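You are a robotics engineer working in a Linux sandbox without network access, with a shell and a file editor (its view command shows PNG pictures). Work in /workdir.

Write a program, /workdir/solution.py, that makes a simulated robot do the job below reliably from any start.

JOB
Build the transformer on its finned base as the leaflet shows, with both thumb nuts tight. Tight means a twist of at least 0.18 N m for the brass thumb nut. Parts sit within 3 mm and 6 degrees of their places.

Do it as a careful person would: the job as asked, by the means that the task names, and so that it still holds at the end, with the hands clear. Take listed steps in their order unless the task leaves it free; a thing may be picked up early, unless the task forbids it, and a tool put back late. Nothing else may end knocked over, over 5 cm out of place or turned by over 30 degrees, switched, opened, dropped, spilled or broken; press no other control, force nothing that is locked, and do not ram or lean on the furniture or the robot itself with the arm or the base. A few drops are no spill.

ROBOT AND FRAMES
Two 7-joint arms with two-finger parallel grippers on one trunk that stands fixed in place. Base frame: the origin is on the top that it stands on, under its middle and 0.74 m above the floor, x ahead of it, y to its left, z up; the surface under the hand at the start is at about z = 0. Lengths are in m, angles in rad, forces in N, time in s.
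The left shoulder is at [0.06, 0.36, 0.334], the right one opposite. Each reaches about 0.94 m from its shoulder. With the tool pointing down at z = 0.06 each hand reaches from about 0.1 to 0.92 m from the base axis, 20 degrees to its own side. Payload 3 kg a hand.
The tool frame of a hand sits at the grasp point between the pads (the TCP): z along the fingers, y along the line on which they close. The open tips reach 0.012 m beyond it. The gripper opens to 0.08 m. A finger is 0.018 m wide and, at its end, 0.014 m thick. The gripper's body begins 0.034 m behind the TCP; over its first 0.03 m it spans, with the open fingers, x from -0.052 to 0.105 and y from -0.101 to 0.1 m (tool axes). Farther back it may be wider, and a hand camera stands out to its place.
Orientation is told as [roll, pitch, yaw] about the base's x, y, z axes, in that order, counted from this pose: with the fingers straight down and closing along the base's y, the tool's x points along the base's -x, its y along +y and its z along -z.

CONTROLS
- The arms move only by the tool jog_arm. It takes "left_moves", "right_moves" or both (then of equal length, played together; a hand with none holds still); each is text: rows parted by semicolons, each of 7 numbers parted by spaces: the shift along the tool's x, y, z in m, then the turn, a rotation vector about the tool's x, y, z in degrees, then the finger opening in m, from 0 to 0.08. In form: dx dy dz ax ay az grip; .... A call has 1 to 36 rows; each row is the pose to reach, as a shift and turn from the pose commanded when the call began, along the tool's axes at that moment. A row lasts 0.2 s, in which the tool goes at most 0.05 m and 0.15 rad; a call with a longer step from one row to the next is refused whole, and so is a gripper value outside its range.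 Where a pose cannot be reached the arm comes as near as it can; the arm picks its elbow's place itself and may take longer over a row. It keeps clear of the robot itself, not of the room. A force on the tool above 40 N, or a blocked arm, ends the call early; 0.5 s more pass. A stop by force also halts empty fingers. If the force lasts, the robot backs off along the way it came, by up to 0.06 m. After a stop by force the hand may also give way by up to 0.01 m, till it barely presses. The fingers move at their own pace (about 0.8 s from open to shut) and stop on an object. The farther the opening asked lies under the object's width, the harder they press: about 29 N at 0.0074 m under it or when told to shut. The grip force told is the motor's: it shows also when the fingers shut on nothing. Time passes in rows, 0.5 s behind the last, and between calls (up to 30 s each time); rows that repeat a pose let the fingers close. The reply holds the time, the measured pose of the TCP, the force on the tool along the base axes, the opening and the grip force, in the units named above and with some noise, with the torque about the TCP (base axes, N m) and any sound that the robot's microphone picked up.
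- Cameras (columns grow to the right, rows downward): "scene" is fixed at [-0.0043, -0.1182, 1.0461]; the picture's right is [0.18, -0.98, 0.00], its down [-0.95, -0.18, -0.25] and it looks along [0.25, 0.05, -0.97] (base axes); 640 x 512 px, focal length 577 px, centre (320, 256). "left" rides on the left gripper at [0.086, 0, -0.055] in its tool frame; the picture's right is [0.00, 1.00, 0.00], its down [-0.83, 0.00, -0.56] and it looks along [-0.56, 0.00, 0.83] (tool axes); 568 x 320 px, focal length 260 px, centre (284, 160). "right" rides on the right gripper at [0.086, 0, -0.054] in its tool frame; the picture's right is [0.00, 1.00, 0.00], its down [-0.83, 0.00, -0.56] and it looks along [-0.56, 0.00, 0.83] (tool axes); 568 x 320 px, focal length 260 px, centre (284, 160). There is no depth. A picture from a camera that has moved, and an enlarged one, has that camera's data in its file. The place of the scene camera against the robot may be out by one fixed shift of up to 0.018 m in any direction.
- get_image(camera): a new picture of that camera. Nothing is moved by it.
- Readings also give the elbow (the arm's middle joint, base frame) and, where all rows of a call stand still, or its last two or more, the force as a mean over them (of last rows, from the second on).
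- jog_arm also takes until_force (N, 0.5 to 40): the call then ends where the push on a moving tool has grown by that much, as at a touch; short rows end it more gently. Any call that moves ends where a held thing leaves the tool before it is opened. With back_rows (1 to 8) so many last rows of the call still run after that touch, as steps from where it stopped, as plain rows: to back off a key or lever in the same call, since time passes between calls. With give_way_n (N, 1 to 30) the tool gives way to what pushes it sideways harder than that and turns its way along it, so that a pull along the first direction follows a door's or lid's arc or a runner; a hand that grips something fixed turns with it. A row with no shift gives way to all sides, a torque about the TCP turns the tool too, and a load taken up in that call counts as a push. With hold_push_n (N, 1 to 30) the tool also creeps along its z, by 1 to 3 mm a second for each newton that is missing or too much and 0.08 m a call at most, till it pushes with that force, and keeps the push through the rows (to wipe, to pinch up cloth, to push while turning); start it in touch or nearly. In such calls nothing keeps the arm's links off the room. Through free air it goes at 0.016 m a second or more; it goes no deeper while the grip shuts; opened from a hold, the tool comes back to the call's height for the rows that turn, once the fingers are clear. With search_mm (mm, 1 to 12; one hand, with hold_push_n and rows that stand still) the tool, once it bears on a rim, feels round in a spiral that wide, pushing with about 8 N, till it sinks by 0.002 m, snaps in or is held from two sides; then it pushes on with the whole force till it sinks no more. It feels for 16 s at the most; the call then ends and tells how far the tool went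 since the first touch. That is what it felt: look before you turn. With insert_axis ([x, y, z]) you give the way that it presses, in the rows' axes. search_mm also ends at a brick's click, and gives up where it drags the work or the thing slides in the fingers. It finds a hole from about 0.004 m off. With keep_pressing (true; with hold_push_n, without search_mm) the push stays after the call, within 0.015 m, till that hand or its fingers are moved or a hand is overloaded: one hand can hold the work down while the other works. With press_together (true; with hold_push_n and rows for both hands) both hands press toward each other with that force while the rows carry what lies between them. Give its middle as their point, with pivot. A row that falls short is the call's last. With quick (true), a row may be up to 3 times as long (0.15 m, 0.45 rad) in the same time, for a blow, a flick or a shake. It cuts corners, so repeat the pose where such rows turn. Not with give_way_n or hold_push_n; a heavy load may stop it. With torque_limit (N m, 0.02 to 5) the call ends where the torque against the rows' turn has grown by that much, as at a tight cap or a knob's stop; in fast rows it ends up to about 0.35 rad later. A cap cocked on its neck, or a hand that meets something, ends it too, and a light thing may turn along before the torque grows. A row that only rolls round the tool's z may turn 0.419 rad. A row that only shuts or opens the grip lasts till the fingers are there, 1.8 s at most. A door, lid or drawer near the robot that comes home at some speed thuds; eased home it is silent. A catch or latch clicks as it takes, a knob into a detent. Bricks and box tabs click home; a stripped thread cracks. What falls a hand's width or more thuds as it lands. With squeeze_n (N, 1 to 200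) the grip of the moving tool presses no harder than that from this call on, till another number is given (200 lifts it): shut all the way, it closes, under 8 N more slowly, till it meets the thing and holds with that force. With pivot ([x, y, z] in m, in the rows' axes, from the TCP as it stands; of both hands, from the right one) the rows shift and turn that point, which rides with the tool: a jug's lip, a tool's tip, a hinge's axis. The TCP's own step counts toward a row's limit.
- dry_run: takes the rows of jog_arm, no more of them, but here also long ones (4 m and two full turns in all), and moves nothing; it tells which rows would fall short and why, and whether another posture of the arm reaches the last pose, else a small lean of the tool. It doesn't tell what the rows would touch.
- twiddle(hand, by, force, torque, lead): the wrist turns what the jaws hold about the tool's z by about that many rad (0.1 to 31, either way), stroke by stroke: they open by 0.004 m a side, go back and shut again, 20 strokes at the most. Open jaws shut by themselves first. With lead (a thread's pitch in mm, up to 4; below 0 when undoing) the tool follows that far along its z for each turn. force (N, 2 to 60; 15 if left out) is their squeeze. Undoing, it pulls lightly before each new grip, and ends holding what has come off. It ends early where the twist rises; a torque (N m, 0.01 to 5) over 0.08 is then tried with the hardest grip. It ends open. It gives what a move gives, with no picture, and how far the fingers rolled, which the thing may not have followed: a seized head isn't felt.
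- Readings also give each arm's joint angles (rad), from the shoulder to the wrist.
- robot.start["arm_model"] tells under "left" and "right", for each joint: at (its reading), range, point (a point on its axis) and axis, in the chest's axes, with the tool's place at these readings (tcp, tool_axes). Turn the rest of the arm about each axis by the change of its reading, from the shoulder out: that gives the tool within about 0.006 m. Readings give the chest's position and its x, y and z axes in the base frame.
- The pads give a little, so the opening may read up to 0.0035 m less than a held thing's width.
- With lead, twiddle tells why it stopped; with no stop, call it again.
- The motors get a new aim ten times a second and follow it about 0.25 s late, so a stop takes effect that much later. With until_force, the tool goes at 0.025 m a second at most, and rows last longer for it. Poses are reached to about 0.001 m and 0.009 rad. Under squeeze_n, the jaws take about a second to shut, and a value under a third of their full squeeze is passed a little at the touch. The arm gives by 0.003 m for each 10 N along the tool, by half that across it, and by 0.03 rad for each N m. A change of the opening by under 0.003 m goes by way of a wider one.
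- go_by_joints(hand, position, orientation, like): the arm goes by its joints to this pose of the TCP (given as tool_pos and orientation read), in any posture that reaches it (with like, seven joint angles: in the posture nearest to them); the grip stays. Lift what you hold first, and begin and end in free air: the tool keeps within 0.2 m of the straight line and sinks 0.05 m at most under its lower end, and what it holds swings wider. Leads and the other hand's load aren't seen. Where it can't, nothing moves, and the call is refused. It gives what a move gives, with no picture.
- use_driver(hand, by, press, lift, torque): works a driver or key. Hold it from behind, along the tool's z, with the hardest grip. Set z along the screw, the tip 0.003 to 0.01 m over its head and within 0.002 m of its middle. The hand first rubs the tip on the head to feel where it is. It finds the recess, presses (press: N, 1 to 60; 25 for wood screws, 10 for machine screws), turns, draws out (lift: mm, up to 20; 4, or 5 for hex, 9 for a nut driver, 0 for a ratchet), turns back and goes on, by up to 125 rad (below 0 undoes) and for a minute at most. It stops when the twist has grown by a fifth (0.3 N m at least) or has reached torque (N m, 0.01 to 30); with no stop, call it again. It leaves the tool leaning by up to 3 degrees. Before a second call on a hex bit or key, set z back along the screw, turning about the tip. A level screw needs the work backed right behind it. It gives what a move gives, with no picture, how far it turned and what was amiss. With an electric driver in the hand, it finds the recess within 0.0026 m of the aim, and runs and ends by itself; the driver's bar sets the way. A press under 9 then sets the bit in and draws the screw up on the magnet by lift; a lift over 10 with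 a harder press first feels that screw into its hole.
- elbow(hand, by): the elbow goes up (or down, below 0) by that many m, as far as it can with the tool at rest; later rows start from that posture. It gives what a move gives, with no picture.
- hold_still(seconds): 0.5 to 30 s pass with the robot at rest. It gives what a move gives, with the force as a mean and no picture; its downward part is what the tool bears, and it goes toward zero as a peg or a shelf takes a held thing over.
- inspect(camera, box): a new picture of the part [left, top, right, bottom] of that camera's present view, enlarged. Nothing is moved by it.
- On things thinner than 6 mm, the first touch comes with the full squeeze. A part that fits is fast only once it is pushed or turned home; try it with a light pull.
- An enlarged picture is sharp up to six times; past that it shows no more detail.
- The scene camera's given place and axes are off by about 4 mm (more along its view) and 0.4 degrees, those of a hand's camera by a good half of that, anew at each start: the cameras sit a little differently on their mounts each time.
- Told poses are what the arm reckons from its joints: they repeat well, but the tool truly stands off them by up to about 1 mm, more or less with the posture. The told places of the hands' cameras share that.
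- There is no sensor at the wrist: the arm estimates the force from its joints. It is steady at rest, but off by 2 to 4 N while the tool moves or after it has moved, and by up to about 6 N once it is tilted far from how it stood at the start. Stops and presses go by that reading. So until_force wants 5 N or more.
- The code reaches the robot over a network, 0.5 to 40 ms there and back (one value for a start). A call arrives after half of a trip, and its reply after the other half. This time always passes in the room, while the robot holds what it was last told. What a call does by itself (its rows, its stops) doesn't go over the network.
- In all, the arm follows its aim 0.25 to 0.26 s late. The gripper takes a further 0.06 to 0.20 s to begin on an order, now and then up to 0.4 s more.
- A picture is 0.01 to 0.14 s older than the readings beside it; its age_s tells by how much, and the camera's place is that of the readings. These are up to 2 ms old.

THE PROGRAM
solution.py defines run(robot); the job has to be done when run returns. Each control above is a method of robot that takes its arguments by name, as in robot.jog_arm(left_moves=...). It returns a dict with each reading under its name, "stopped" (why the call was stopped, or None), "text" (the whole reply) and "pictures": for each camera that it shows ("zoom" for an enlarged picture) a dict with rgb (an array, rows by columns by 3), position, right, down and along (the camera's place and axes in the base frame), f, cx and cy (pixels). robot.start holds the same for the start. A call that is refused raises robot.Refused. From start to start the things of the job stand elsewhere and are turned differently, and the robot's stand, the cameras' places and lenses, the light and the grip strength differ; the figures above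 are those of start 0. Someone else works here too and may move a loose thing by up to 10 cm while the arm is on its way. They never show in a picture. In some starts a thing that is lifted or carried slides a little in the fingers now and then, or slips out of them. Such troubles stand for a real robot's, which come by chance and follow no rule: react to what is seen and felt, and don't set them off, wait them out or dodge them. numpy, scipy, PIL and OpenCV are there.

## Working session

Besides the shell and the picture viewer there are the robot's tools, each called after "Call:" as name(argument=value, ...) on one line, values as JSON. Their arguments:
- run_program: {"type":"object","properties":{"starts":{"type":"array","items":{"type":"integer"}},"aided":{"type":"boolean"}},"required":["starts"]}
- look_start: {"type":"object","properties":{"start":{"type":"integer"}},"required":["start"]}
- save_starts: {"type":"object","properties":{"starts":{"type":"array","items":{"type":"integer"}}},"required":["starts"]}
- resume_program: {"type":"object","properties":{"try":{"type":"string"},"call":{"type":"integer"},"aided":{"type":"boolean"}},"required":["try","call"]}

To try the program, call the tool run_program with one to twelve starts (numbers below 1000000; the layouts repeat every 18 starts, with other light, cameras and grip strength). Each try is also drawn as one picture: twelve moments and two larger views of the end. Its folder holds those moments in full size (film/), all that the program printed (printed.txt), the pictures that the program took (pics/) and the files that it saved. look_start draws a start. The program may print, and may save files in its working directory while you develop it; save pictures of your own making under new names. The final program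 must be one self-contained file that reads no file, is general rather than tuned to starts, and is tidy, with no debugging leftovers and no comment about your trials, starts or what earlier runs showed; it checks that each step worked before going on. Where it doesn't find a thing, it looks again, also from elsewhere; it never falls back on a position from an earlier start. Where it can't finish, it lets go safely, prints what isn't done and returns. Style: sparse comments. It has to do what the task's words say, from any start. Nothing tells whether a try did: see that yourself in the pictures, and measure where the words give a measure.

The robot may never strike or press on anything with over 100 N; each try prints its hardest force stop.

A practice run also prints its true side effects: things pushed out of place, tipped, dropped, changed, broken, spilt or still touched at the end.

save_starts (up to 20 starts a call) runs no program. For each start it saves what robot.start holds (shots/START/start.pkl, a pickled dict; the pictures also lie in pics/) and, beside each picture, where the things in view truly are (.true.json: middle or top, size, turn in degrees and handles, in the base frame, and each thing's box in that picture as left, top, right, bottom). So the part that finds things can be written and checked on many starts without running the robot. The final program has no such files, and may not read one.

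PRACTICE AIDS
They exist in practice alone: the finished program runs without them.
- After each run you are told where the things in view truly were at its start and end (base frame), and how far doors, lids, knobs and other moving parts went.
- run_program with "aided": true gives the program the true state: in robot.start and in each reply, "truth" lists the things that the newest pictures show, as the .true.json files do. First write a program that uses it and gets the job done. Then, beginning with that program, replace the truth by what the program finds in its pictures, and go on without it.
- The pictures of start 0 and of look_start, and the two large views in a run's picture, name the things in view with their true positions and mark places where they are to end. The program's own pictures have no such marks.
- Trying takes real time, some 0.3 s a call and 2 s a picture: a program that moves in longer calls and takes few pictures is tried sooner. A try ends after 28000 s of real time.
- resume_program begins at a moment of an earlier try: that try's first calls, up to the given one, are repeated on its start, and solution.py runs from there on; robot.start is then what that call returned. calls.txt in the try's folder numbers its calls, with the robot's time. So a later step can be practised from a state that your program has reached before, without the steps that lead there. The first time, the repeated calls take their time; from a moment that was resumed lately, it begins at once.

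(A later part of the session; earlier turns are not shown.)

View /workdir/runs/011_start6/film.png

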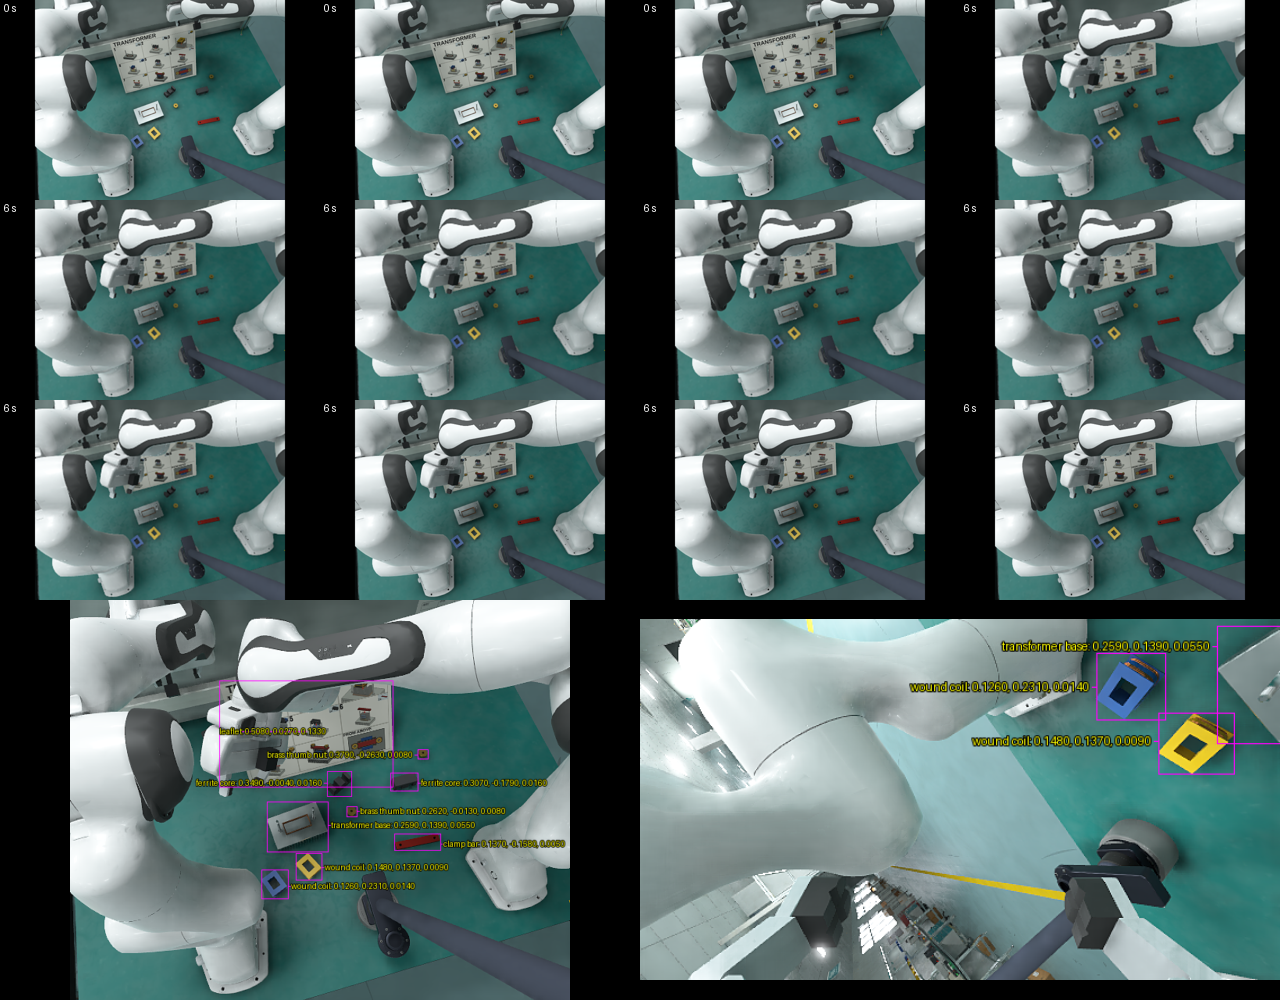

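```bash
cd /workdir; ls; ls src my runs; wc -l src/*; cat src/a_kin.py
```

```text
my
pics
runs
shots
solution.py
src
start0
my:
a.png
b.png
devlib.py
k1.py
k2.py
k3.py
m1.py
m2.py
m3.py
m4.py
m5.py
m6.py
meas.py
mont.py
ov0.png
ov1.png
ov2.png
showlog.py
v1.py

runs:
002_start1
003_start0
004_start2
004_start6
005_start0
006_start8
007_start5
008_start5
009_start12
010_start12
011_start6

src:
a_kin.py
b_vis.py
  220 src/a_kin.py
  226 src/b_vis.py
  446 total
"""Builds the transformer: lower core, yellow coil, blue coil, upper core, clamp bar, two thumb nuts."""
import cv2
import numpy as np
from scipy.spatial.transform import Rotation

PI = np.pi
UP = np.array([0.0, 0.0, 1.0])
TOOL_DOWN = np.diag([-1.0, 1.0, -1.0])
CAMERA_AT = np.array([0.0858, 0.0, -0.055])
CAMERA_AXES = np.array([[0, 1, 0], [-0.8271, 0, -0.5621], [-0.5621, 0, 0.8271]]).T


class Trouble(Exception):
    """A step that did not work out."""


# ---------------------------------------------------------------- geometry

def unit(v):
    return v / np.maximum(np.linalg.norm(v, axis=-1, keepdims=True), 1e-12)


def dot(a, b):
    return np.sum(a * b, axis=-1)


def wrap(a, period=2 * PI):
    return (a + period / 2) % period - period / 2


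def turn(vector):
    return Rotation.from_rotvec(vector).as_matrix()


def pose(R=np.eye(3), p=(0, 0, 0)):
    T = np.eye(4)
    T[:3, :3], T[:3, 3] = R, p
    return T


def shift(x=0.0, y=0.0, z=0.0):
    return pose(p=(x, y, z))


def spin(x=0.0, y=0.0, z=0.0):
    return pose(turn([x, y, z]))


def flat(x, y, yaw, z=0.0):
    return pose(turn([0, 0, yaw]), (x, y, z))


def inv(T):
    return pose(T[:3, :3].T, -T[:3, :3].T @ T[:3, 3])


def apply(T, points):
    return np.asarray(points) @ T[:3, :3].T + T[:3, 3]


def rotvec(T):
    return Rotation.from_matrix(T[:3, :3]).as_rotvec()


def yaw_of(T):
    return np.arctan2(T[1, 0], T[0, 0])


def tool_pose(point, yaw, pitch=0.0, roll=0.0):
    """Tool at a point. A positive pitch raises the camera's side; roll leans it along the closing line."""
    return pose(turn([0, 0, yaw]) @ TOOL_DOWN, point) @ spin(y=pitch) @ spin(x=roll)


def box(T, lo, hi):
    lo, hi = np.array(lo, float), np.array(hi, float)
    return T @ shift(*(lo + hi) / 2), (hi - lo) / 2


def box_distance(points, boxes):
    best = np.full(points.shape[:-1], 1.0)
    for T, half in boxes:
        d = np.abs((points - T[:3, 3]) @ T[:3, :3]) - half
        outside = np.maximum(d, 0)
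        best = np.minimum(best, np.sqrt(dot(outside, outside)) + np.minimum(d.max(-1), 0))
    return best


# ---------------------------------------------------------------- arm model

UPPER_ARM, FOREARM, ELBOW_OFFSET, WRIST_OFFSET, HAND_LENGTH = 0.316, 0.384, 0.0825, 0.088, 0.207
LINKS = [(0, 0, 0), (0, 0, -1), (0, UPPER_ARM, 1), (ELBOW_OFFSET, 0, 1), (-ELBOW_OFFSET, FOREARM, -1),
         (0, 0, 1), (WRIST_OFFSET, 0, 1)]
# link (-1 is the foot), centre and radius
ARM_BALLS = np.array([
    (-1, 0, 0, -.32, .078), (-1, 0, 0, -.28, .068), (-1, 0, 0, -.23, .062), (-1, -.08, .04, -.31, .06),
    (-1, -.08, -.04, -.31, .06), (-1, -.07, 0, -.26, .06),
    (0, 0, 0, -.17, .058), (0, 0, -.005, -.12, .058), (0, 0, -.045, -.07, .056), (0, 0, -.075, 0, .058),
    (0, 0, -.025, 0, .06),
    (1, 0, 0, .025, .06), (1, 0, 0, .075, .058), (1, 0, -.07, .045, .056), (1, 0, -.12, 0, .057), (1, 0, -.17, 0, .057),
    (2, 0, 0, -.1, .058), (2, .035, .02, -.05, .055), (2, .08, .06, 0, .054), (2, .08, .02, 0, .054),
    (3, 0, 0, .02, .054), (3, 0, 0, .06, .054), (3, -.05, .04, .025, .055), (3, -.08, .095, 0, .056),
    (4, 0, 0, -.23, .055), (4, 0, .045, -.18, .045), (4, 0, .075, -.13, .032), (4, 0, .087, -.08, .032),
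    (4, 0, .082, 0, .05), (4, 0, .03, 0, .05),
    (5, 0, 0, .0, .05), (5, .045, 0, 0, .045), (5, .088, .038, 0, .046), (5, .088, -.015, 0, .046),
    (6, 0, 0, .07, .046)])
ARM_LINK = ARM_BALLS[:, 0].astype(int)
HAND_BALLS = np.array(
    [(0, y, -.054, .022) for y in np.linspace(-.081, .081, 9)]
    + [(0, y, -.085, .026) for y in np.linspace(-.076, .076, 7)]
    + [(-.04, y, z, .014) for y in (-.007, .007) for z in (-.055, -.072)]
    + [(.045, 0, -.082, .012), (.065, 0, -.073, .012), (.092, 0, -.06, .023)])


def hand_balls(opening):
    """The gripper as balls (x, y, z, radius) in the tool's frame; the last twelve are the fingers."""
    half = opening / 2
    fingers = [(x, s * (half + y), z, r) for s in (-1, 1) for x in (-.003, .003)
               for y, z, r in ((.007, -.008, .008), (.007, .005, .007), (.017, -.024, .009))]
    return np.vstack([HAND_BALLS, fingers])


class Kinematics:
    def __init__(self, start, side):
        model = start['arm_model'][side]
        self.mirror = 1.0 if side == 'right' else -1.0
        self.shoulder = np.array(start['chest position']) + model['point'][1]
        self.low, self.high = np.array(model['range']).T
        self.sign = np.array([self.mirror, 1, self.mirror, -1, self.mirror, -1, self.mirror])
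        self.zero = np.array([0, 0, 0, 0, 0, PI, 0])

    def frames(self, q):
        """Axes and origins of the foot, the seven links and the tool, for rows of joint readings."""
        angles = np.atleast_2d(q) * self.sign + self.zero
        n = len(angles)
        x, y, z = (np.tile(e, (n, 1)) for e in np.eye(3))
        p = np.tile(self.shoulder, (n, 1))
        axes, origins = [np.stack([x, y, z], -1)], [p]
        for (a, d, twist), angle in zip(LINKS, angles.T):
            p = p + a * x
            if twist:
                y, z = twist * z, -twist * y
            c, s = np.cos(angle)[:, None], np.sin(angle)[:, None]
            x, y = c * x + s * y, c * y - s * x
            p = p + d * z
            axes.append(np.stack([x, y, z], -1))
            origins.append(p)
        axes.append(np.stack([-x, -y, z], -1))
        origins.append(p + HAND_LENGTH * z)
        return np.stack(axes, 1), np.stack(origins, 1)

    def tool(self, q):
        R, p = self.frames(q)
        return pose(R[0, -1], p[0, -1])

    def balls(self, q, carried):
        """Centres and radii of the arm's balls, followed by the given ones that ride with the tool."""
        R, p = self.frames(q)
        link = np.r_[ARM_LINK + 1, np.full(len(carried), 8)]
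        local = np.vstack([ARM_BALLS[:, 1:], carried])
        return np.einsum('nbij,bj->nbi', R[:, link], local[:, :3]) + p[:, link], local[:, 3]

    def postures(self, T, count=72):
        """Joint readings that give the pose, sampled over the last joint's range."""
        last = np.linspace(self.low[6] + .03, self.high[6] - .03, count) * self.mirror
        x6 = -np.cos(last)[:, None] * T[:3, 0] + np.sin(last)[:, None] * T[:3, 1]
        z6 = np.cross(T[:3, 2], x6)
        reach = T[:3, 3] - HAND_LENGTH * T[:3, 2] - WRIST_OFFSET * x6 - self.shoulder
        distance, w = np.linalg.norm(reach, axis=1), unit(reach)
        e = ELBOW_OFFSET
        a, b = UPPER_ARM * FOREARM - e * e, -e * (UPPER_ARM + FOREARM)
        found = []
        with np.errstate(invalid='ignore', divide='ignore'):
            bend = (distance ** 2 - UPPER_ARM ** 2 - FOREARM ** 2 - 2 * e * e) / (2 * np.hypot(a, b))
            q4 = np.arctan2(b, a) - np.arccos(bend)
            c, s = np.cos(q4)[:, None], np.sin(q4)[:, None]
            wx = (e - e * c - FOREARM * s) / distance[:, None]
            wz = (UPPER_ARM - e * s + FOREARM * c) / distance[:, None]
            along = dot(w, z6)[:, None]
            e1 = unit(z6 - along * w)
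            k = (c * wz - s * wx) / (s * wz + c * wx) * along / np.sqrt(1 - along ** 2)
            for swing in (1, -1):
                n = k * e1 + swing * np.sqrt(1 - k * k) * np.cross(w, e1)
                x3, z3 = wx * w + wz * n, wz * w - wx * n
                x4, z5 = c * x3 + s * z3, c * z3 - s * x3
                x5 = np.cross(z5, z6)
                q5 = np.arctan2(-dot(x5, np.cross(x4, z5)), dot(x5, x4))
                q6 = np.arctan2(dot(x6, z5), dot(x6, x5))
                for lean in (1, -1):
                    q1, q2 = np.arctan2(lean * z3[:, 1], lean * z3[:, 0]), lean * np.arccos(z3[:, 2])
                    x2 = np.c_[np.cos(q1) * np.cos(q2), np.sin(q1) * np.cos(q2), -np.sin(q2)]
                    q3 = np.arctan2(x3[:, 1] * np.cos(q1) - x3[:, 0] * np.sin(q1), dot(x3, x2))
                    found.append(np.c_[q1, q2, q3, q4, q5, (q6 + 1) % (2 * PI) - 1, last])
            q = (np.vstack(found) - self.zero) * self.sign
            return q[self.slack(q) > .025]

    def slack(self, q):
        return np.minimum(q - self.low, self.high - q).min(-1)


POST = [box(np.eye(4), (-.11, -.028, .07), (.085, .028, .105)), box(np.eye(4), (-.045, -.045, 0), (.045, .045, .07)),
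        box(np.eye(4), (-.022, -.022, 0), (.022, .022, 1.0))]


def ball_gap(a, ra, b, rb):
    d2 = dot(a, a)[..., :, None] + dot(b, b)[..., None, :] - 2 * a @ np.swapaxes(b, -1, -2)
    return (np.sqrt(np.maximum(d2, 0)) - ra[:, None] - rb).min((-1, -2))


def body_gap(centres, radii, other):
    """Spare distance of an arm (rows of balls) from itself, the post and the other arm."""
    link = np.r_[ARM_LINK, np.full(len(radii) - len(ARM_LINK), 7)]
    forearm = np.zeros(len(link), bool)
    forearm[np.flatnonzero(link == 4)[:3]] = True
    pairs = [(link >= 4, link == -1, .04), (link >= 4, link == 0, .03), (link >= 5, link == 1, .028),
             (link == 7, forearm, .025)]
    gaps = [ball_gap(centres[:, a], radii[a], centres[:, b], radii[b]) - margin for a, b, margin in pairs]
    moving = link >= 1
    gaps.append((box_distance(centres[:, moving], POST) - radii[moving]).min(1) - .004)
    gaps.append(ball_gap(centres[:, moving], radii[moving], *other) - .047)
    return np.min(gaps, 0)
```

```bash
cd /workdir; cat src/b_vis.py; cat my/devlib.py my/v1.py my/mont.py my/showlog.py
```

```text
# ---------------------------------------------------------------- the parts

PLATE_TOP, FRAME_TOP, STUD_X, STUD_TOP, STUD_RADIUS = 0.026, 0.0327, 0.047, 0.109, 0.0028
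CORE_HEIGHT, YOKE = 0.0325, 0.0099
NUT_HEIGHT, NUT_RADIUS, THREAD_MM = 0.016, 0.013, 1.0
EYE = np.eye(4)


def ring(outer, inner, z0, z1):
    (a, b), (c, d) = outer, inner
    return [((-a, -b, z0), (a, -d, z1)), ((-a, d, z0), (a, b, z1)), ((-a, -d, z0), (-c, d, z1)), ((c, -d, z0), (a, d, z1))]


class Shape:
    """A part as blocks, circles and rods, with its origin in the middle of its underside."""

    def __init__(self, blocks, hidden=(), circles=(), rods=(), chamfer=0.0, spacing=0.002):
        self.solids = [box(EYE, lo, hi) for lo, hi in list(blocks) + list(hidden)]
        self.rods = rods
        corners = np.array(list(blocks) + list(hidden)).reshape(-1, 3)
        self.low, self.high = corners.min(0), corners.max(0)
        self.middle, self.size = (self.low + self.high) / 2, self.high - self.low
        rows = [self._block_edges(np.array(lo), np.array(hi), chamfer, spacing) for lo, hi in blocks]
        for x, z, radius, outward, face in circles:
            a = np.linspace(0, 2 * PI, int(max(20, 2 * PI * radius / spacing * 1.5)), endpoint=False)
            out = np.c_[np.cos(a), np.sin(a), 0 * a]
            rows.append(np.c_[out * radius + [x, 0, z], np.cross(UP, out), out * outward, out * 0 + UP * face, 0 * a])
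        self.edges = np.vstack(rows)

    def _block_edges(self, lo, hi, chamfer, spacing):
        rows = []
        for along, i, j in ((0, 1, 2), (1, 0, 2), (2, 0, 1)):
            count = int((hi[along] - lo[along]) / spacing)
            for si, sj in ((-1, -1), (-1, 1), (1, -1), (1, 1)):
                p = np.tile(np.where([si * (k == i) + sj * (k == j) > 0 for k in range(3)], hi, lo), (count, 1))
                p[:, along] = np.linspace(lo[along], hi[along], 2 * count + 1)[1::2]
                t, n1, n2 = np.eye(3)[along], si * np.eye(3)[i], sj * np.eye(3)[j]
                free = np.ones(count, bool)
                for side in (n1 - n2, n2 - n1):
                    free &= box_distance(p + 2e-4 * side, self.solids) > 0
                rows.append(np.c_[p, np.tile(np.r_[t, n1, n2, chamfer * (along != 2)], (count, 1))][free])
        return np.vstack(rows)

    def outline(self, eye):
        """Points and directions of the edges that face an eye given in the part's own frame."""
        p, t, n1, n2, chamfer = np.split(self.edges, [3, 6, 9, 12], axis=1)
        a, b = dot(eye - p, n1)[:, None], dot(eye - p, n2)[:, None]
        on_second = np.where((a > 0) & (b > 0), True, (a > 0) == (a + b > 0))
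        p = p - chamfer * np.where(on_second, n1, n2)
        facing = ((a > 0) | (b > 0))[:, 0]
        points, directions = [p[facing]], [t[facing]]
        for x, radius, z0, z1 in self.rods:
            offset = (eye - [x, 0, 0]) * [1, 1, 0]
            k = min(radius / max(np.linalg.norm(offset), 1e-6), 1.0)
            z = np.arange(z0, z1, .002)[:, None] * UP
            for side in (-1, 1):
                points.append(z + [x, 0, 0] + radius * (k * unit(offset) + side * np.sqrt(1 - k * k) * np.cross(UP, unit(offset))))
                directions.append(z * 0 + UP)
        return np.vstack(points), np.vstack(directions)

    def boxes(self, T):
        return [(T @ S, half) for S, half in self.solids]


def coil_shape(height):
    flange, hole, thick = (.0215, .026), (.0103, .014), .0012
    return Shape(ring(flange, hole, height - thick, height) + ring(flange, hole, 0, thick),
                 ring((.0205, .025), hole, thick, height - thick))


CORE = Shape([((-.0325, -.0135, 0), (.0325, .0135, YOKE))]
             + [((x0, -.0135, YOKE), (x1, .0135, CORE_HEIGHT)) for x0, x1 in ((-.0325, -.0225), (-.0098, .0098), (.0225, .0325))],
             chamfer=.0008)
YELLOW, BLUE = coil_shape(.017), coil_shape(.027)
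BAR = Shape([((-.059, -.01, 0), (.059, .01, .01))], chamfer=.0003,
            circles=[(s * STUD_X, z, .0035, -1, face) for s in (-1, 1) for z, face in ((0, -1), (.01, 1))])
NUT = Shape([], [((-.009, -.009, .0055), (.009, .009, NUT_HEIGHT)), ((-.013, -.004, .0055), (.013, .004, .0145)),
                 ((-.004, -.013, .0055), (.004, .013, .0145)), ((-.005, -.005, 0), (.005, .005, .0055))],
            circles=[(0, NUT_HEIGHT, .0118, 0, 1), (0, NUT_HEIGHT, .0032, 0, 1), (0, 0, .0032, 0, -1)],
            rods=[(0, NUT_RADIUS, .007, .015)], spacing=.0015)
BASE = Shape([((-.069, -.044, PLATE_TOP - 1e-4), (.069, .044, PLATE_TOP))] + ring((.036, .017), (.0329, .0139), PLATE_TOP, FRAME_TOP),
             [((-.069, -.044, 0), (.069, .044, PLATE_TOP - 1e-4))]
             + [((s * STUD_X - .0019, -.0019, PLATE_TOP), (s * STUD_X + .0019, .0019, STUD_TOP)) for s in (-1, 1)],
             rods=[(s * STUD_X, STUD_RADIUS, .036, .092) for s in (-1, 1)], spacing=.003)
BASE.edges = np.vstack([
    BASE.edges[np.abs(BASE.edges[:, 0]).clip(.04) + np.abs(BASE.edges[:, 1]).clip(.02) > .0601],
    [e for lo, hi, z, s in (((-.036, -.017), (.036, .017), FRAME_TOP, 1), ((-.036, -.017), (.036, .017), PLATE_TOP, 1),
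                            ((-.0329, -.0139), (.0329, .0139), PLATE_TOP, -1))
     for e in Shape([((*lo, z - 1e-4), (*hi, z))]).edges if e[11] > 0]])


# ---------------------------------------------------------------- vision

def finger_boxes(T, opening):
    half = opening / 2
    spans = (((-.0105, half - .001, -.01), (.0105, half + .0155, .0135)), ((-.012, half + .002, -.04), (.012, half + .028, -.006)))
    return [box(T @ spin(z=a), lo, hi) for a in (0, PI) for lo, hi in spans]


def blocked(points, eye, boxes):
    hit = np.zeros(len(points), bool)
    for T, half in boxes:
        p = (points - T[:3, 3]) @ T[:3, :3]
        d = (eye - T[:3, 3]) @ T[:3, :3] - p
        d[np.abs(d) < 1e-12] = 1e-12
        half = np.maximum(half - 1.5e-4, 0)
        a, b = (-half - p) / d, (half - p) / d
        enter, leave = np.minimum(a, b).max(1), np.maximum(a, b).min(1)
        hit |= (leave > np.maximum(enter, .0015 / np.linalg.norm(d, axis=1))) & (enter < 1)
    return hit


class View:
    """A picture with the pose of the tool that carries its camera (or of a fixed camera) and that camera's mount."""

    def __init__(self, picture, holder, mount=EYE, screens=()):
        self.rgb = picture['rgb']
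        self.image = cv2.GaussianBlur(self.rgb.astype(np.float32), (0, 0), .7)
        self.f, self.centre = picture['f'], np.array([picture['cx'], picture['cy']]) - .5
        self.holder, self.camera, self.screens = holder, holder @ mount, list(screens)
        self.limit = np.array(self.rgb.shape[1::-1]) - 1

    @property
    def eye(self):
        return self.camera[:3, 3]

    def project(self, points, camera=None):
        camera = self.camera if camera is None else camera
        q = (points - camera[:3, 3]) @ camera[:3, :3]
        return self.centre + self.f * q[..., :2] / np.maximum(q[..., 2:], 1e-3)

    def inside(self, uv, border=2):
        return ((uv > border) & (uv < self.limit - border)).all(-1)

    def ground(self, uv, z):
        """Where the rays through pixels meet the level z."""
        q = (np.asarray(uv) - self.centre) / self.f
        rays = np.concatenate([q, np.ones_like(q[..., :1])], -1) @ self.camera[:3, :3].T
        return self.eye + rays * (z - self.eye[2]) / np.minimum(rays[..., 2:], -1e-3)

    def pixels_per_m(self, point):
        return self.f / max((point - self.eye) @ self.camera[:3, 2], .02)

    def edges(self, shape, T, screens=()):
        """The part's edge points that this view shows: own coordinates, pixels and normals."""
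        p, t = shape.outline(apply(inv(T), self.eye))
        world = apply(T, p)
        uv = self.project(world)
        along = self.project(apply(T, p + 1e-4 * t)) - uv
        keep = self.inside(uv) & (np.linalg.norm(along, axis=1) > 2.5e-5 * self.pixels_per_m(T[:3, 3]))
        keep[keep] = ~blocked(world[keep], self.eye, shape.boxes(T) + list(screens) + self.screens)
        along = unit(along[keep])
        return p[keep], uv[keep], np.c_[-along[:, 1], along[:, 0]]

    def find_edges(self, uv, normals, reach):
        """Offsets along the normals to the likeliest edge within reach (pixels), and its strength."""
        step = max(.5, reach / 14)
        image = self.image if step <= .7 else cv2.GaussianBlur(self.image, (0, 0), step * .8)
        s = np.arange(-np.ceil(reach / step) - 2, np.ceil(reach / step) + 2.5) * step
        profile = 0
        for k in (-3, 0, 3):
            g = (uv + k * step * normals[:, ::-1] * [1, -1])[:, None] + s[:, None] * normals[:, None]
            profile = profile + cv2.remap(image, g.astype(np.float32), None, cv2.INTER_LINEAR, borderMode=cv2.BORDER_REPLICATE) / 3
        slope = np.linalg.norm(profile[:, 2:] - profile[:, :-2], axis=2)
        slope *= np.sqrt(120 / (profile[:, 1:-1].mean(2) + 20))
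        middle, s = slope[:, 1:-1], s[2:-2]
        peak = (middle >= slope[:, :-2]) & (middle > slope[:, 2:])
        merit = peak * (np.minimum(middle, 22) + .08 * middle) * np.exp(-.5 * (s / (.7 * reach)) ** 2)
        i, k = np.arange(len(uv)), merit.argmax(1)
        a, b, c = slope[i, k], slope[i, k + 1], slope[i, k + 2]
        return s[k] + step * np.clip(.5 * (a - c) / np.minimum(a - 2 * b + c, -1e-6), -1, 1), b * (merit.max(1) > 0)


def nudge(T, d, centre=np.zeros(3)):
    """The pose shifted by d[:3] and turned by d[3:] about a point, all in its own axes."""
    R = turn(d[3:6])
    return T @ pose(R, d[:3] + centre - R @ centre)


def fit(views, shape, T, spread, screens=(), reach=.003, mount_spread=None, prior=None):
    """Fits a part's pose, and optionally the camera's mount, to the edges in some views.

    spread holds how far the pose may be from the prior, along and about the part's own axes.
    Returns the pose, the share of the edge points that the pictures bear out, and the mount's change.
    """
    prior = T if prior is None else prior
    change = inv(prior) @ T
    x = np.r_[apply(change, shape.middle) - shape.middle, rotvec(change), np.zeros(6)]
    spread = np.r_[spread, [] if mount_spread is None else mount_spread]
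    free = len(spread)
    cameras = [v.camera for v in views]
    share = 0.0
    for scale in (1, .7, .45, .3, .2, .12, .1):
        data, agree = [], []
        for view, camera in zip(views, cameras):
            view.camera = nudge(camera, x[6:])
            p, uv, normals = view.edges(shape, nudge(prior, x, shape.middle), screens)
            if len(p) < 12:
                continue
            density = view.pixels_per_m(T[:3, 3])
            span = max(2.0, max(scale * reach, .0004) * density)
            offset, strength = view.find_edges(uv, normals, span)
            weight = np.clip((strength - 3) / 12, 0, 1) * min(1, 60 / len(p))
            data.append((view, camera, p, uv + offset[:, None] * normals, normals, weight, max(.35, span / 5)))
            agree.append((strength > 4.5) & (np.abs(offset) < max(.9, .0003 * density)))
        if not data:
            break
        share = np.concatenate(agree).mean()

        def misses(y):
            P = nudge(prior, y, shape.middle)
            return np.concatenate([dot(v.project(apply(P, p), nudge(c, y[6:])) - uv, n) / s for v, c, p, uv, n, _, s in data])

        weight = np.concatenate([d[5] for d in data])
        r = misses(x)
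        J = np.array([misses(x + 1e-6 * e) - r for e in np.eye(12)[:free]]).T / 1e-6
        step = np.zeros(free)
        for _ in range(4):
            w = weight / (1 + (r + J @ step) ** 2)
            step = -np.linalg.solve(J.T @ (w[:, None] * J) + np.diag(spread ** -2.0), J.T @ (w * r) + x[:free] / spread ** 2)
        x[:free] += step
    for view, camera in zip(views, cameras):
        view.camera = camera
    return nudge(prior, x, shape.middle), share, nudge(EYE, x[6:])
import numpy as np, pickle
from scipy.spatial.transform import Rotation as Rot
R0=np.diag([-1.,1,-1])
def orient(yaw,pitch=0,roll=0): return Rot.from_euler('xyz',[roll,pitch,yaw]).as_matrix()@R0
class Dev:
    def __init__(s,robot):
        s.robot=robot; s.r=robot.start; s.grip={'left':.08,'right':.08}; s.log=[]
    def pose(s,h):
        return np.array(s.r[h+'_tool_pos']), Rot.from_euler('xyz',s.r[h+'_orientation']).as_matrix()@R0
    def move(s,h,p,R=None,grip=None,step=.045,hold=1,**kw):
        p0,Ra=s.pose(h)
        if R is None: R=Ra
        if grip is not None: s.grip[h]=grip
        d=Ra.T@(np.array(p)-p0); w=Rot.from_matrix(Ra.T@R).as_rotvec()
        n=int(max(1,np.ceil(np.linalg.norm(d)/step),np.ceil(np.linalg.norm(w)/.14)))
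        rows=[np.r_[d*k/n,np.degrees(w)*k/n,s.grip[h]] for k in range(1,n+1)]
        rows+= [rows[-1]]*hold
        s.r=s.robot.jog_arm(**{h+'_moves':'; '.join(' '.join('%.5f'%v for v in r) for r in rows)},**kw)
        p1,R1=s.pose(h)
        print(h,'move',np.round(p,4),'err mm',np.round((p1-p)*1e3,1),'deg',np.round(np.degrees(Rot.from_matrix(R1@R.T).as_rotvec()),2),'F',s.r[h+'_force'],'w',s.r[h+'_gripper_width'],s.r['stopped'] or '')
        return s.r
    def cam(s,h):
        p,R=s.pose(h)
        return p+R@[.086,0,-.055], R@np.array([[0,1,0],[-.827,0,-.562],[-.562,0,.827]]).T
    def aim(s,h,target,dist,yaw,pitch=0):
        R=orient(yaw,pitch)
        c=np.array(target)-dist*(R@[-.562,0,.827])
        return s.move(h,c-R@[.086,0,-.055],R)
    def zoom(s,h,pt=None,z=1,tag=''):
        if z==1: r=s.robot.get_image(camera=h); pic=r['pictures'][h]
        else:
            c,Rc=s.cam(h); q=Rc.T@(np.array(pt)-c); u,v=284+260*q[0]/q[2],160+260*q[1]/q[2]
            w,hh=284/z,160/z
            u=np.clip(u,w,568-w); v=np.clip(v,hh,320-hh)
            r=s.robot.inspect(camera=h,box=[int(u-w),int(v-hh),int(u+w),int(v+hh)]); pic=r['pictures']['zoom']
        s.log.append(dict(pic=pic,hand=h,pose=s.pose(h),tag=tag,width=s.r[h+'_gripper_width'],q=s.r[h+'_joint angles']))
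        return pic
    def save(s): pickle.dump(s.log,open('log.pkl','wb'))
import sys,pickle,time
exec(open('src/a_kin.py').read()+open('src/b_vis.py').read())
sys.path.insert(0,'my'); from mont import mont
def mkview(e,mount):
    p=e['pic']; R=np.c_[p['right'],p['down'],p['along']]@CAMERA_AXES.T; R=Rotation.from_matrix(R).as_matrix()
    T=pose(R,e['pose'][0]); return View(p,T,mount,finger_boxes(T,e['width']))
def overlay(v,items,screens=(),k=1.5):
    im=cv2.resize(v.rgb[:,:,::-1],None,fx=k,fy=k,interpolation=cv2.INTER_CUBIC)
    for shape,T in items:
        p,uv,n=v.edges(shape,T,screens)
        if not len(p): continue
        off,st=v.find_edges(uv,n,3)
        for (a,b),o,s in zip((uv+.5)*k-.5,off,st): cv2.circle(im,(int(a*16),int(b*16)),14,(255,0,255) if abs(o)<1 and s>4.5 else (0,0,255),-1,cv2.LINE_AA,4)
    return im
M0=pose(Rotation.from_matrix(CAMERA_AXES).as_matrix(),CAMERA_AT)
def show(T): return (T[:3,3]*1e3).round(2),np.degrees(Rotation.from_matrix(T[:3,:3]).as_euler('xyz')).round(2)
if __name__=='__main__':
    L=pickle.load(open('runs/005_start0/log.pkl','rb'))
    t=time.time()
    for idx in ((1,3,5,6),(1,2,3,4,5,6,7),(2,4,7)):
        V=[mkview(L[i],M0) for i in idx]
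        T,sh,dm=fit(V,BASE,flat(.261,-.126,np.radians(179)),[.01,.01,.0007,.001,.001,.1],mount_spread=[.003]*3+[.005]*3,reach=.005)
        print(show(T),sh,show(dm),show(M0@dm),time.time()-t)
        if len(idx)==7: M=M0@dm; TB=T
    ims=[overlay(mkview(L[2],M),[(BASE,TB)])]
    for i in range(1,8): T,sh,_=fit([mkview(L[i],M)],BASE,TB,[.01,.01,.01,.05,.05,.1]); print(i,show(T),round(sh,2))
    for i in (8,9,10):
        T,sh,_=fit([mkview(L[i],M)],CORE,flat(.315,-.271,np.radians(-103),.0325)@spin(x=PI),[.01,.01,.01,.003,.003,.1]); print(i,show(T),round(sh,2))
    ims.append(overlay(mkview(L[10],M),[(CORE,T)]))
    for i in (14,15,16):
        T,sh,_=fit([mkview(L[i],M)],BLUE,flat(.245,-.03,np.radians(-80)),[.01,.01,.01,.003,.003,.1]); print(i,show(T),round(sh,2))
    ims.append(overlay(mkview(L[16],M),[(BLUE,T)]))
    T,sh,_=fit([mkview(L[19],M0)],CORE,flat(.247,.163,np.radians(107)),[.01,.01,.01,.01,.01,.1]); print(i,show(T),round(sh,2))
    ims.append(overlay(mkview(L[19],M0),[(CORE,T)]))
    mont(ims,'my/a.png',2)
import sys, cv2, numpy as np
def mont(files, out, cols=3, w=None):
    ims=[cv2.imread(f) if isinstance(f,str) else f for f in files]
    if w: ims=[cv2.resize(i,(w,int(i.shape[0]*w/i.shape[1])),interpolation=cv2.INTER_AREA) for i in ims]
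    H=max(i.shape[0] for i in ims); W=max(i.shape[1] for i in ims)
    rows=(len(ims)+cols-1)//cols
    o=np.zeros((H*rows,W*cols,3),np.uint8)
    for k,i in enumerate(ims):
        o[k//cols*H:k//cols*H+i.shape[0],k%cols*W:k%cols*W+i.shape[1]]=i
        if isinstance(files[k],str): cv2.putText(o,files[k].split('/')[-1][:-4],(k%cols*W+4,k//cols*H+16),0,.5,(255,0,255),1)
    cv2.imwrite(out,o)
if __name__=='__main__':
    mont(sys.argv[4:],sys.argv[1],int(sys.argv[2]),int(sys.argv[3]))
import pickle,sys,cv2
sys.path.insert(0,'/workdir/my')
from mont import mont
L=pickle.load(open(sys.argv[1],'rb'))
idx=[int(a) for a in sys.argv[4:]] or range(len(L))
ims=[]
for i in idx:
    im=L[i]['pic']['rgb'][:,:,::-1].copy(); cv2.putText(im,'%d %s'%(i,L[i].get('tag','')),(4,16),0,.5,(255,0,255),1); ims.append(im)
mont(ims,sys.argv[2],int(sys.argv[3]))
```

```bash
cd /workdir; ls shots/0 shots/0/pics start0/pics; cat shots/0/pics/*scene*.true.json | head -c 2500; python3 my/mont.py my/a.png 4 480 $(for i in 0 1 2 3 4 6 7 9 10 12 14 17; do ls shots/$i/pics/*scene.png; done)
```

```text
shots/0:
pics
start.pkl

shots/0/pics:
000_left.json
000_left.png
000_left.true.json
000_right.json
000_right.png
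000_right.true.json
000_scene.json
000_scene.png
000_scene.true.json

start0/pics:
000_left.json
000_left.png
000_right.json
000_right.png
000_scene.json
000_scene.png
{"time_s": 0.0, "things": [{"name": "transformer base", "centre": [0.261, -0.126, 0.055], "size": [0.14, 0.09, 0.109], "yaw": 179.0, "tilt": 0, "foot_top_z": [0.0, 0.109], "box": [310, 212, 373, 296]}, {"name": "ferrite core", "centre": [0.247, 0.163, 0.016], "size": [0.065, 0.027, 0.032], "yaw": 107.0, "tilt": 0, "foot_top_z": [0.0, 0.033], "box": [168, 222, 207, 244]}, {"name": "wound coil", "centre": [0.262, 0.293, 0.009], "size": [0.043, 0.052, 0.017], "yaw": -40.0, "tilt": 0, "foot_top_z": [0.0, 0.017], "box": [105, 196, 142, 233]}, {"name": "wound coil", "centre": [0.245, -0.03, 0.014], "size": [0.043, 0.052, 0.027], "yaw": -80.0, "tilt": 0, "foot_top_z": [0.0, 0.027], "box": [277, 237, 301, 268]}, {"name": "ferrite core", "centre": [0.315, -0.271, 0.016], "size": [0.065, 0.027, 0.032], "yaw": -103.0, "tilt": 180, "foot_top_z": [0.0, 0.033], "box": [403, 224, 444, 255]}, {"name": "clamp bar", "centre": [0.217, -0.516, 0.005], "size": [0.118, 0.02, 0.01], "yaw": 156.0, "tilt": 0, "foot_top_z": [0.0, 0.01], "box": [533, 287, 569, 331]}, {"name": "brass thumb nut", "centre": [0.324, -0.415, 0.008], "size": [0.026, 0.026, 0.016], "yaw": 144.0, "tilt": 0, "foot_top_z": [0.0, 0.016], "box": [492, 242, 508, 257]}, {"name": "brass thumb nut", "centre": [0.104, -0.094, 0.008], "size": [0.026, 0.026, 0.016], "yaw": 56.0, "tilt": 0, "foot_top_z": [0.0, 0.016], "box": [301, 327, 316, 342]}, {"name": "leaflet", "centre": [0.515, -0.03, 0.133], "size": [0.42, 0.193, 0.265], "yaw": -86.0, "tilt": 0, "foot_top_z": [0.0, 0.265], "box": [194, 18, 454, 181]}]}
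```

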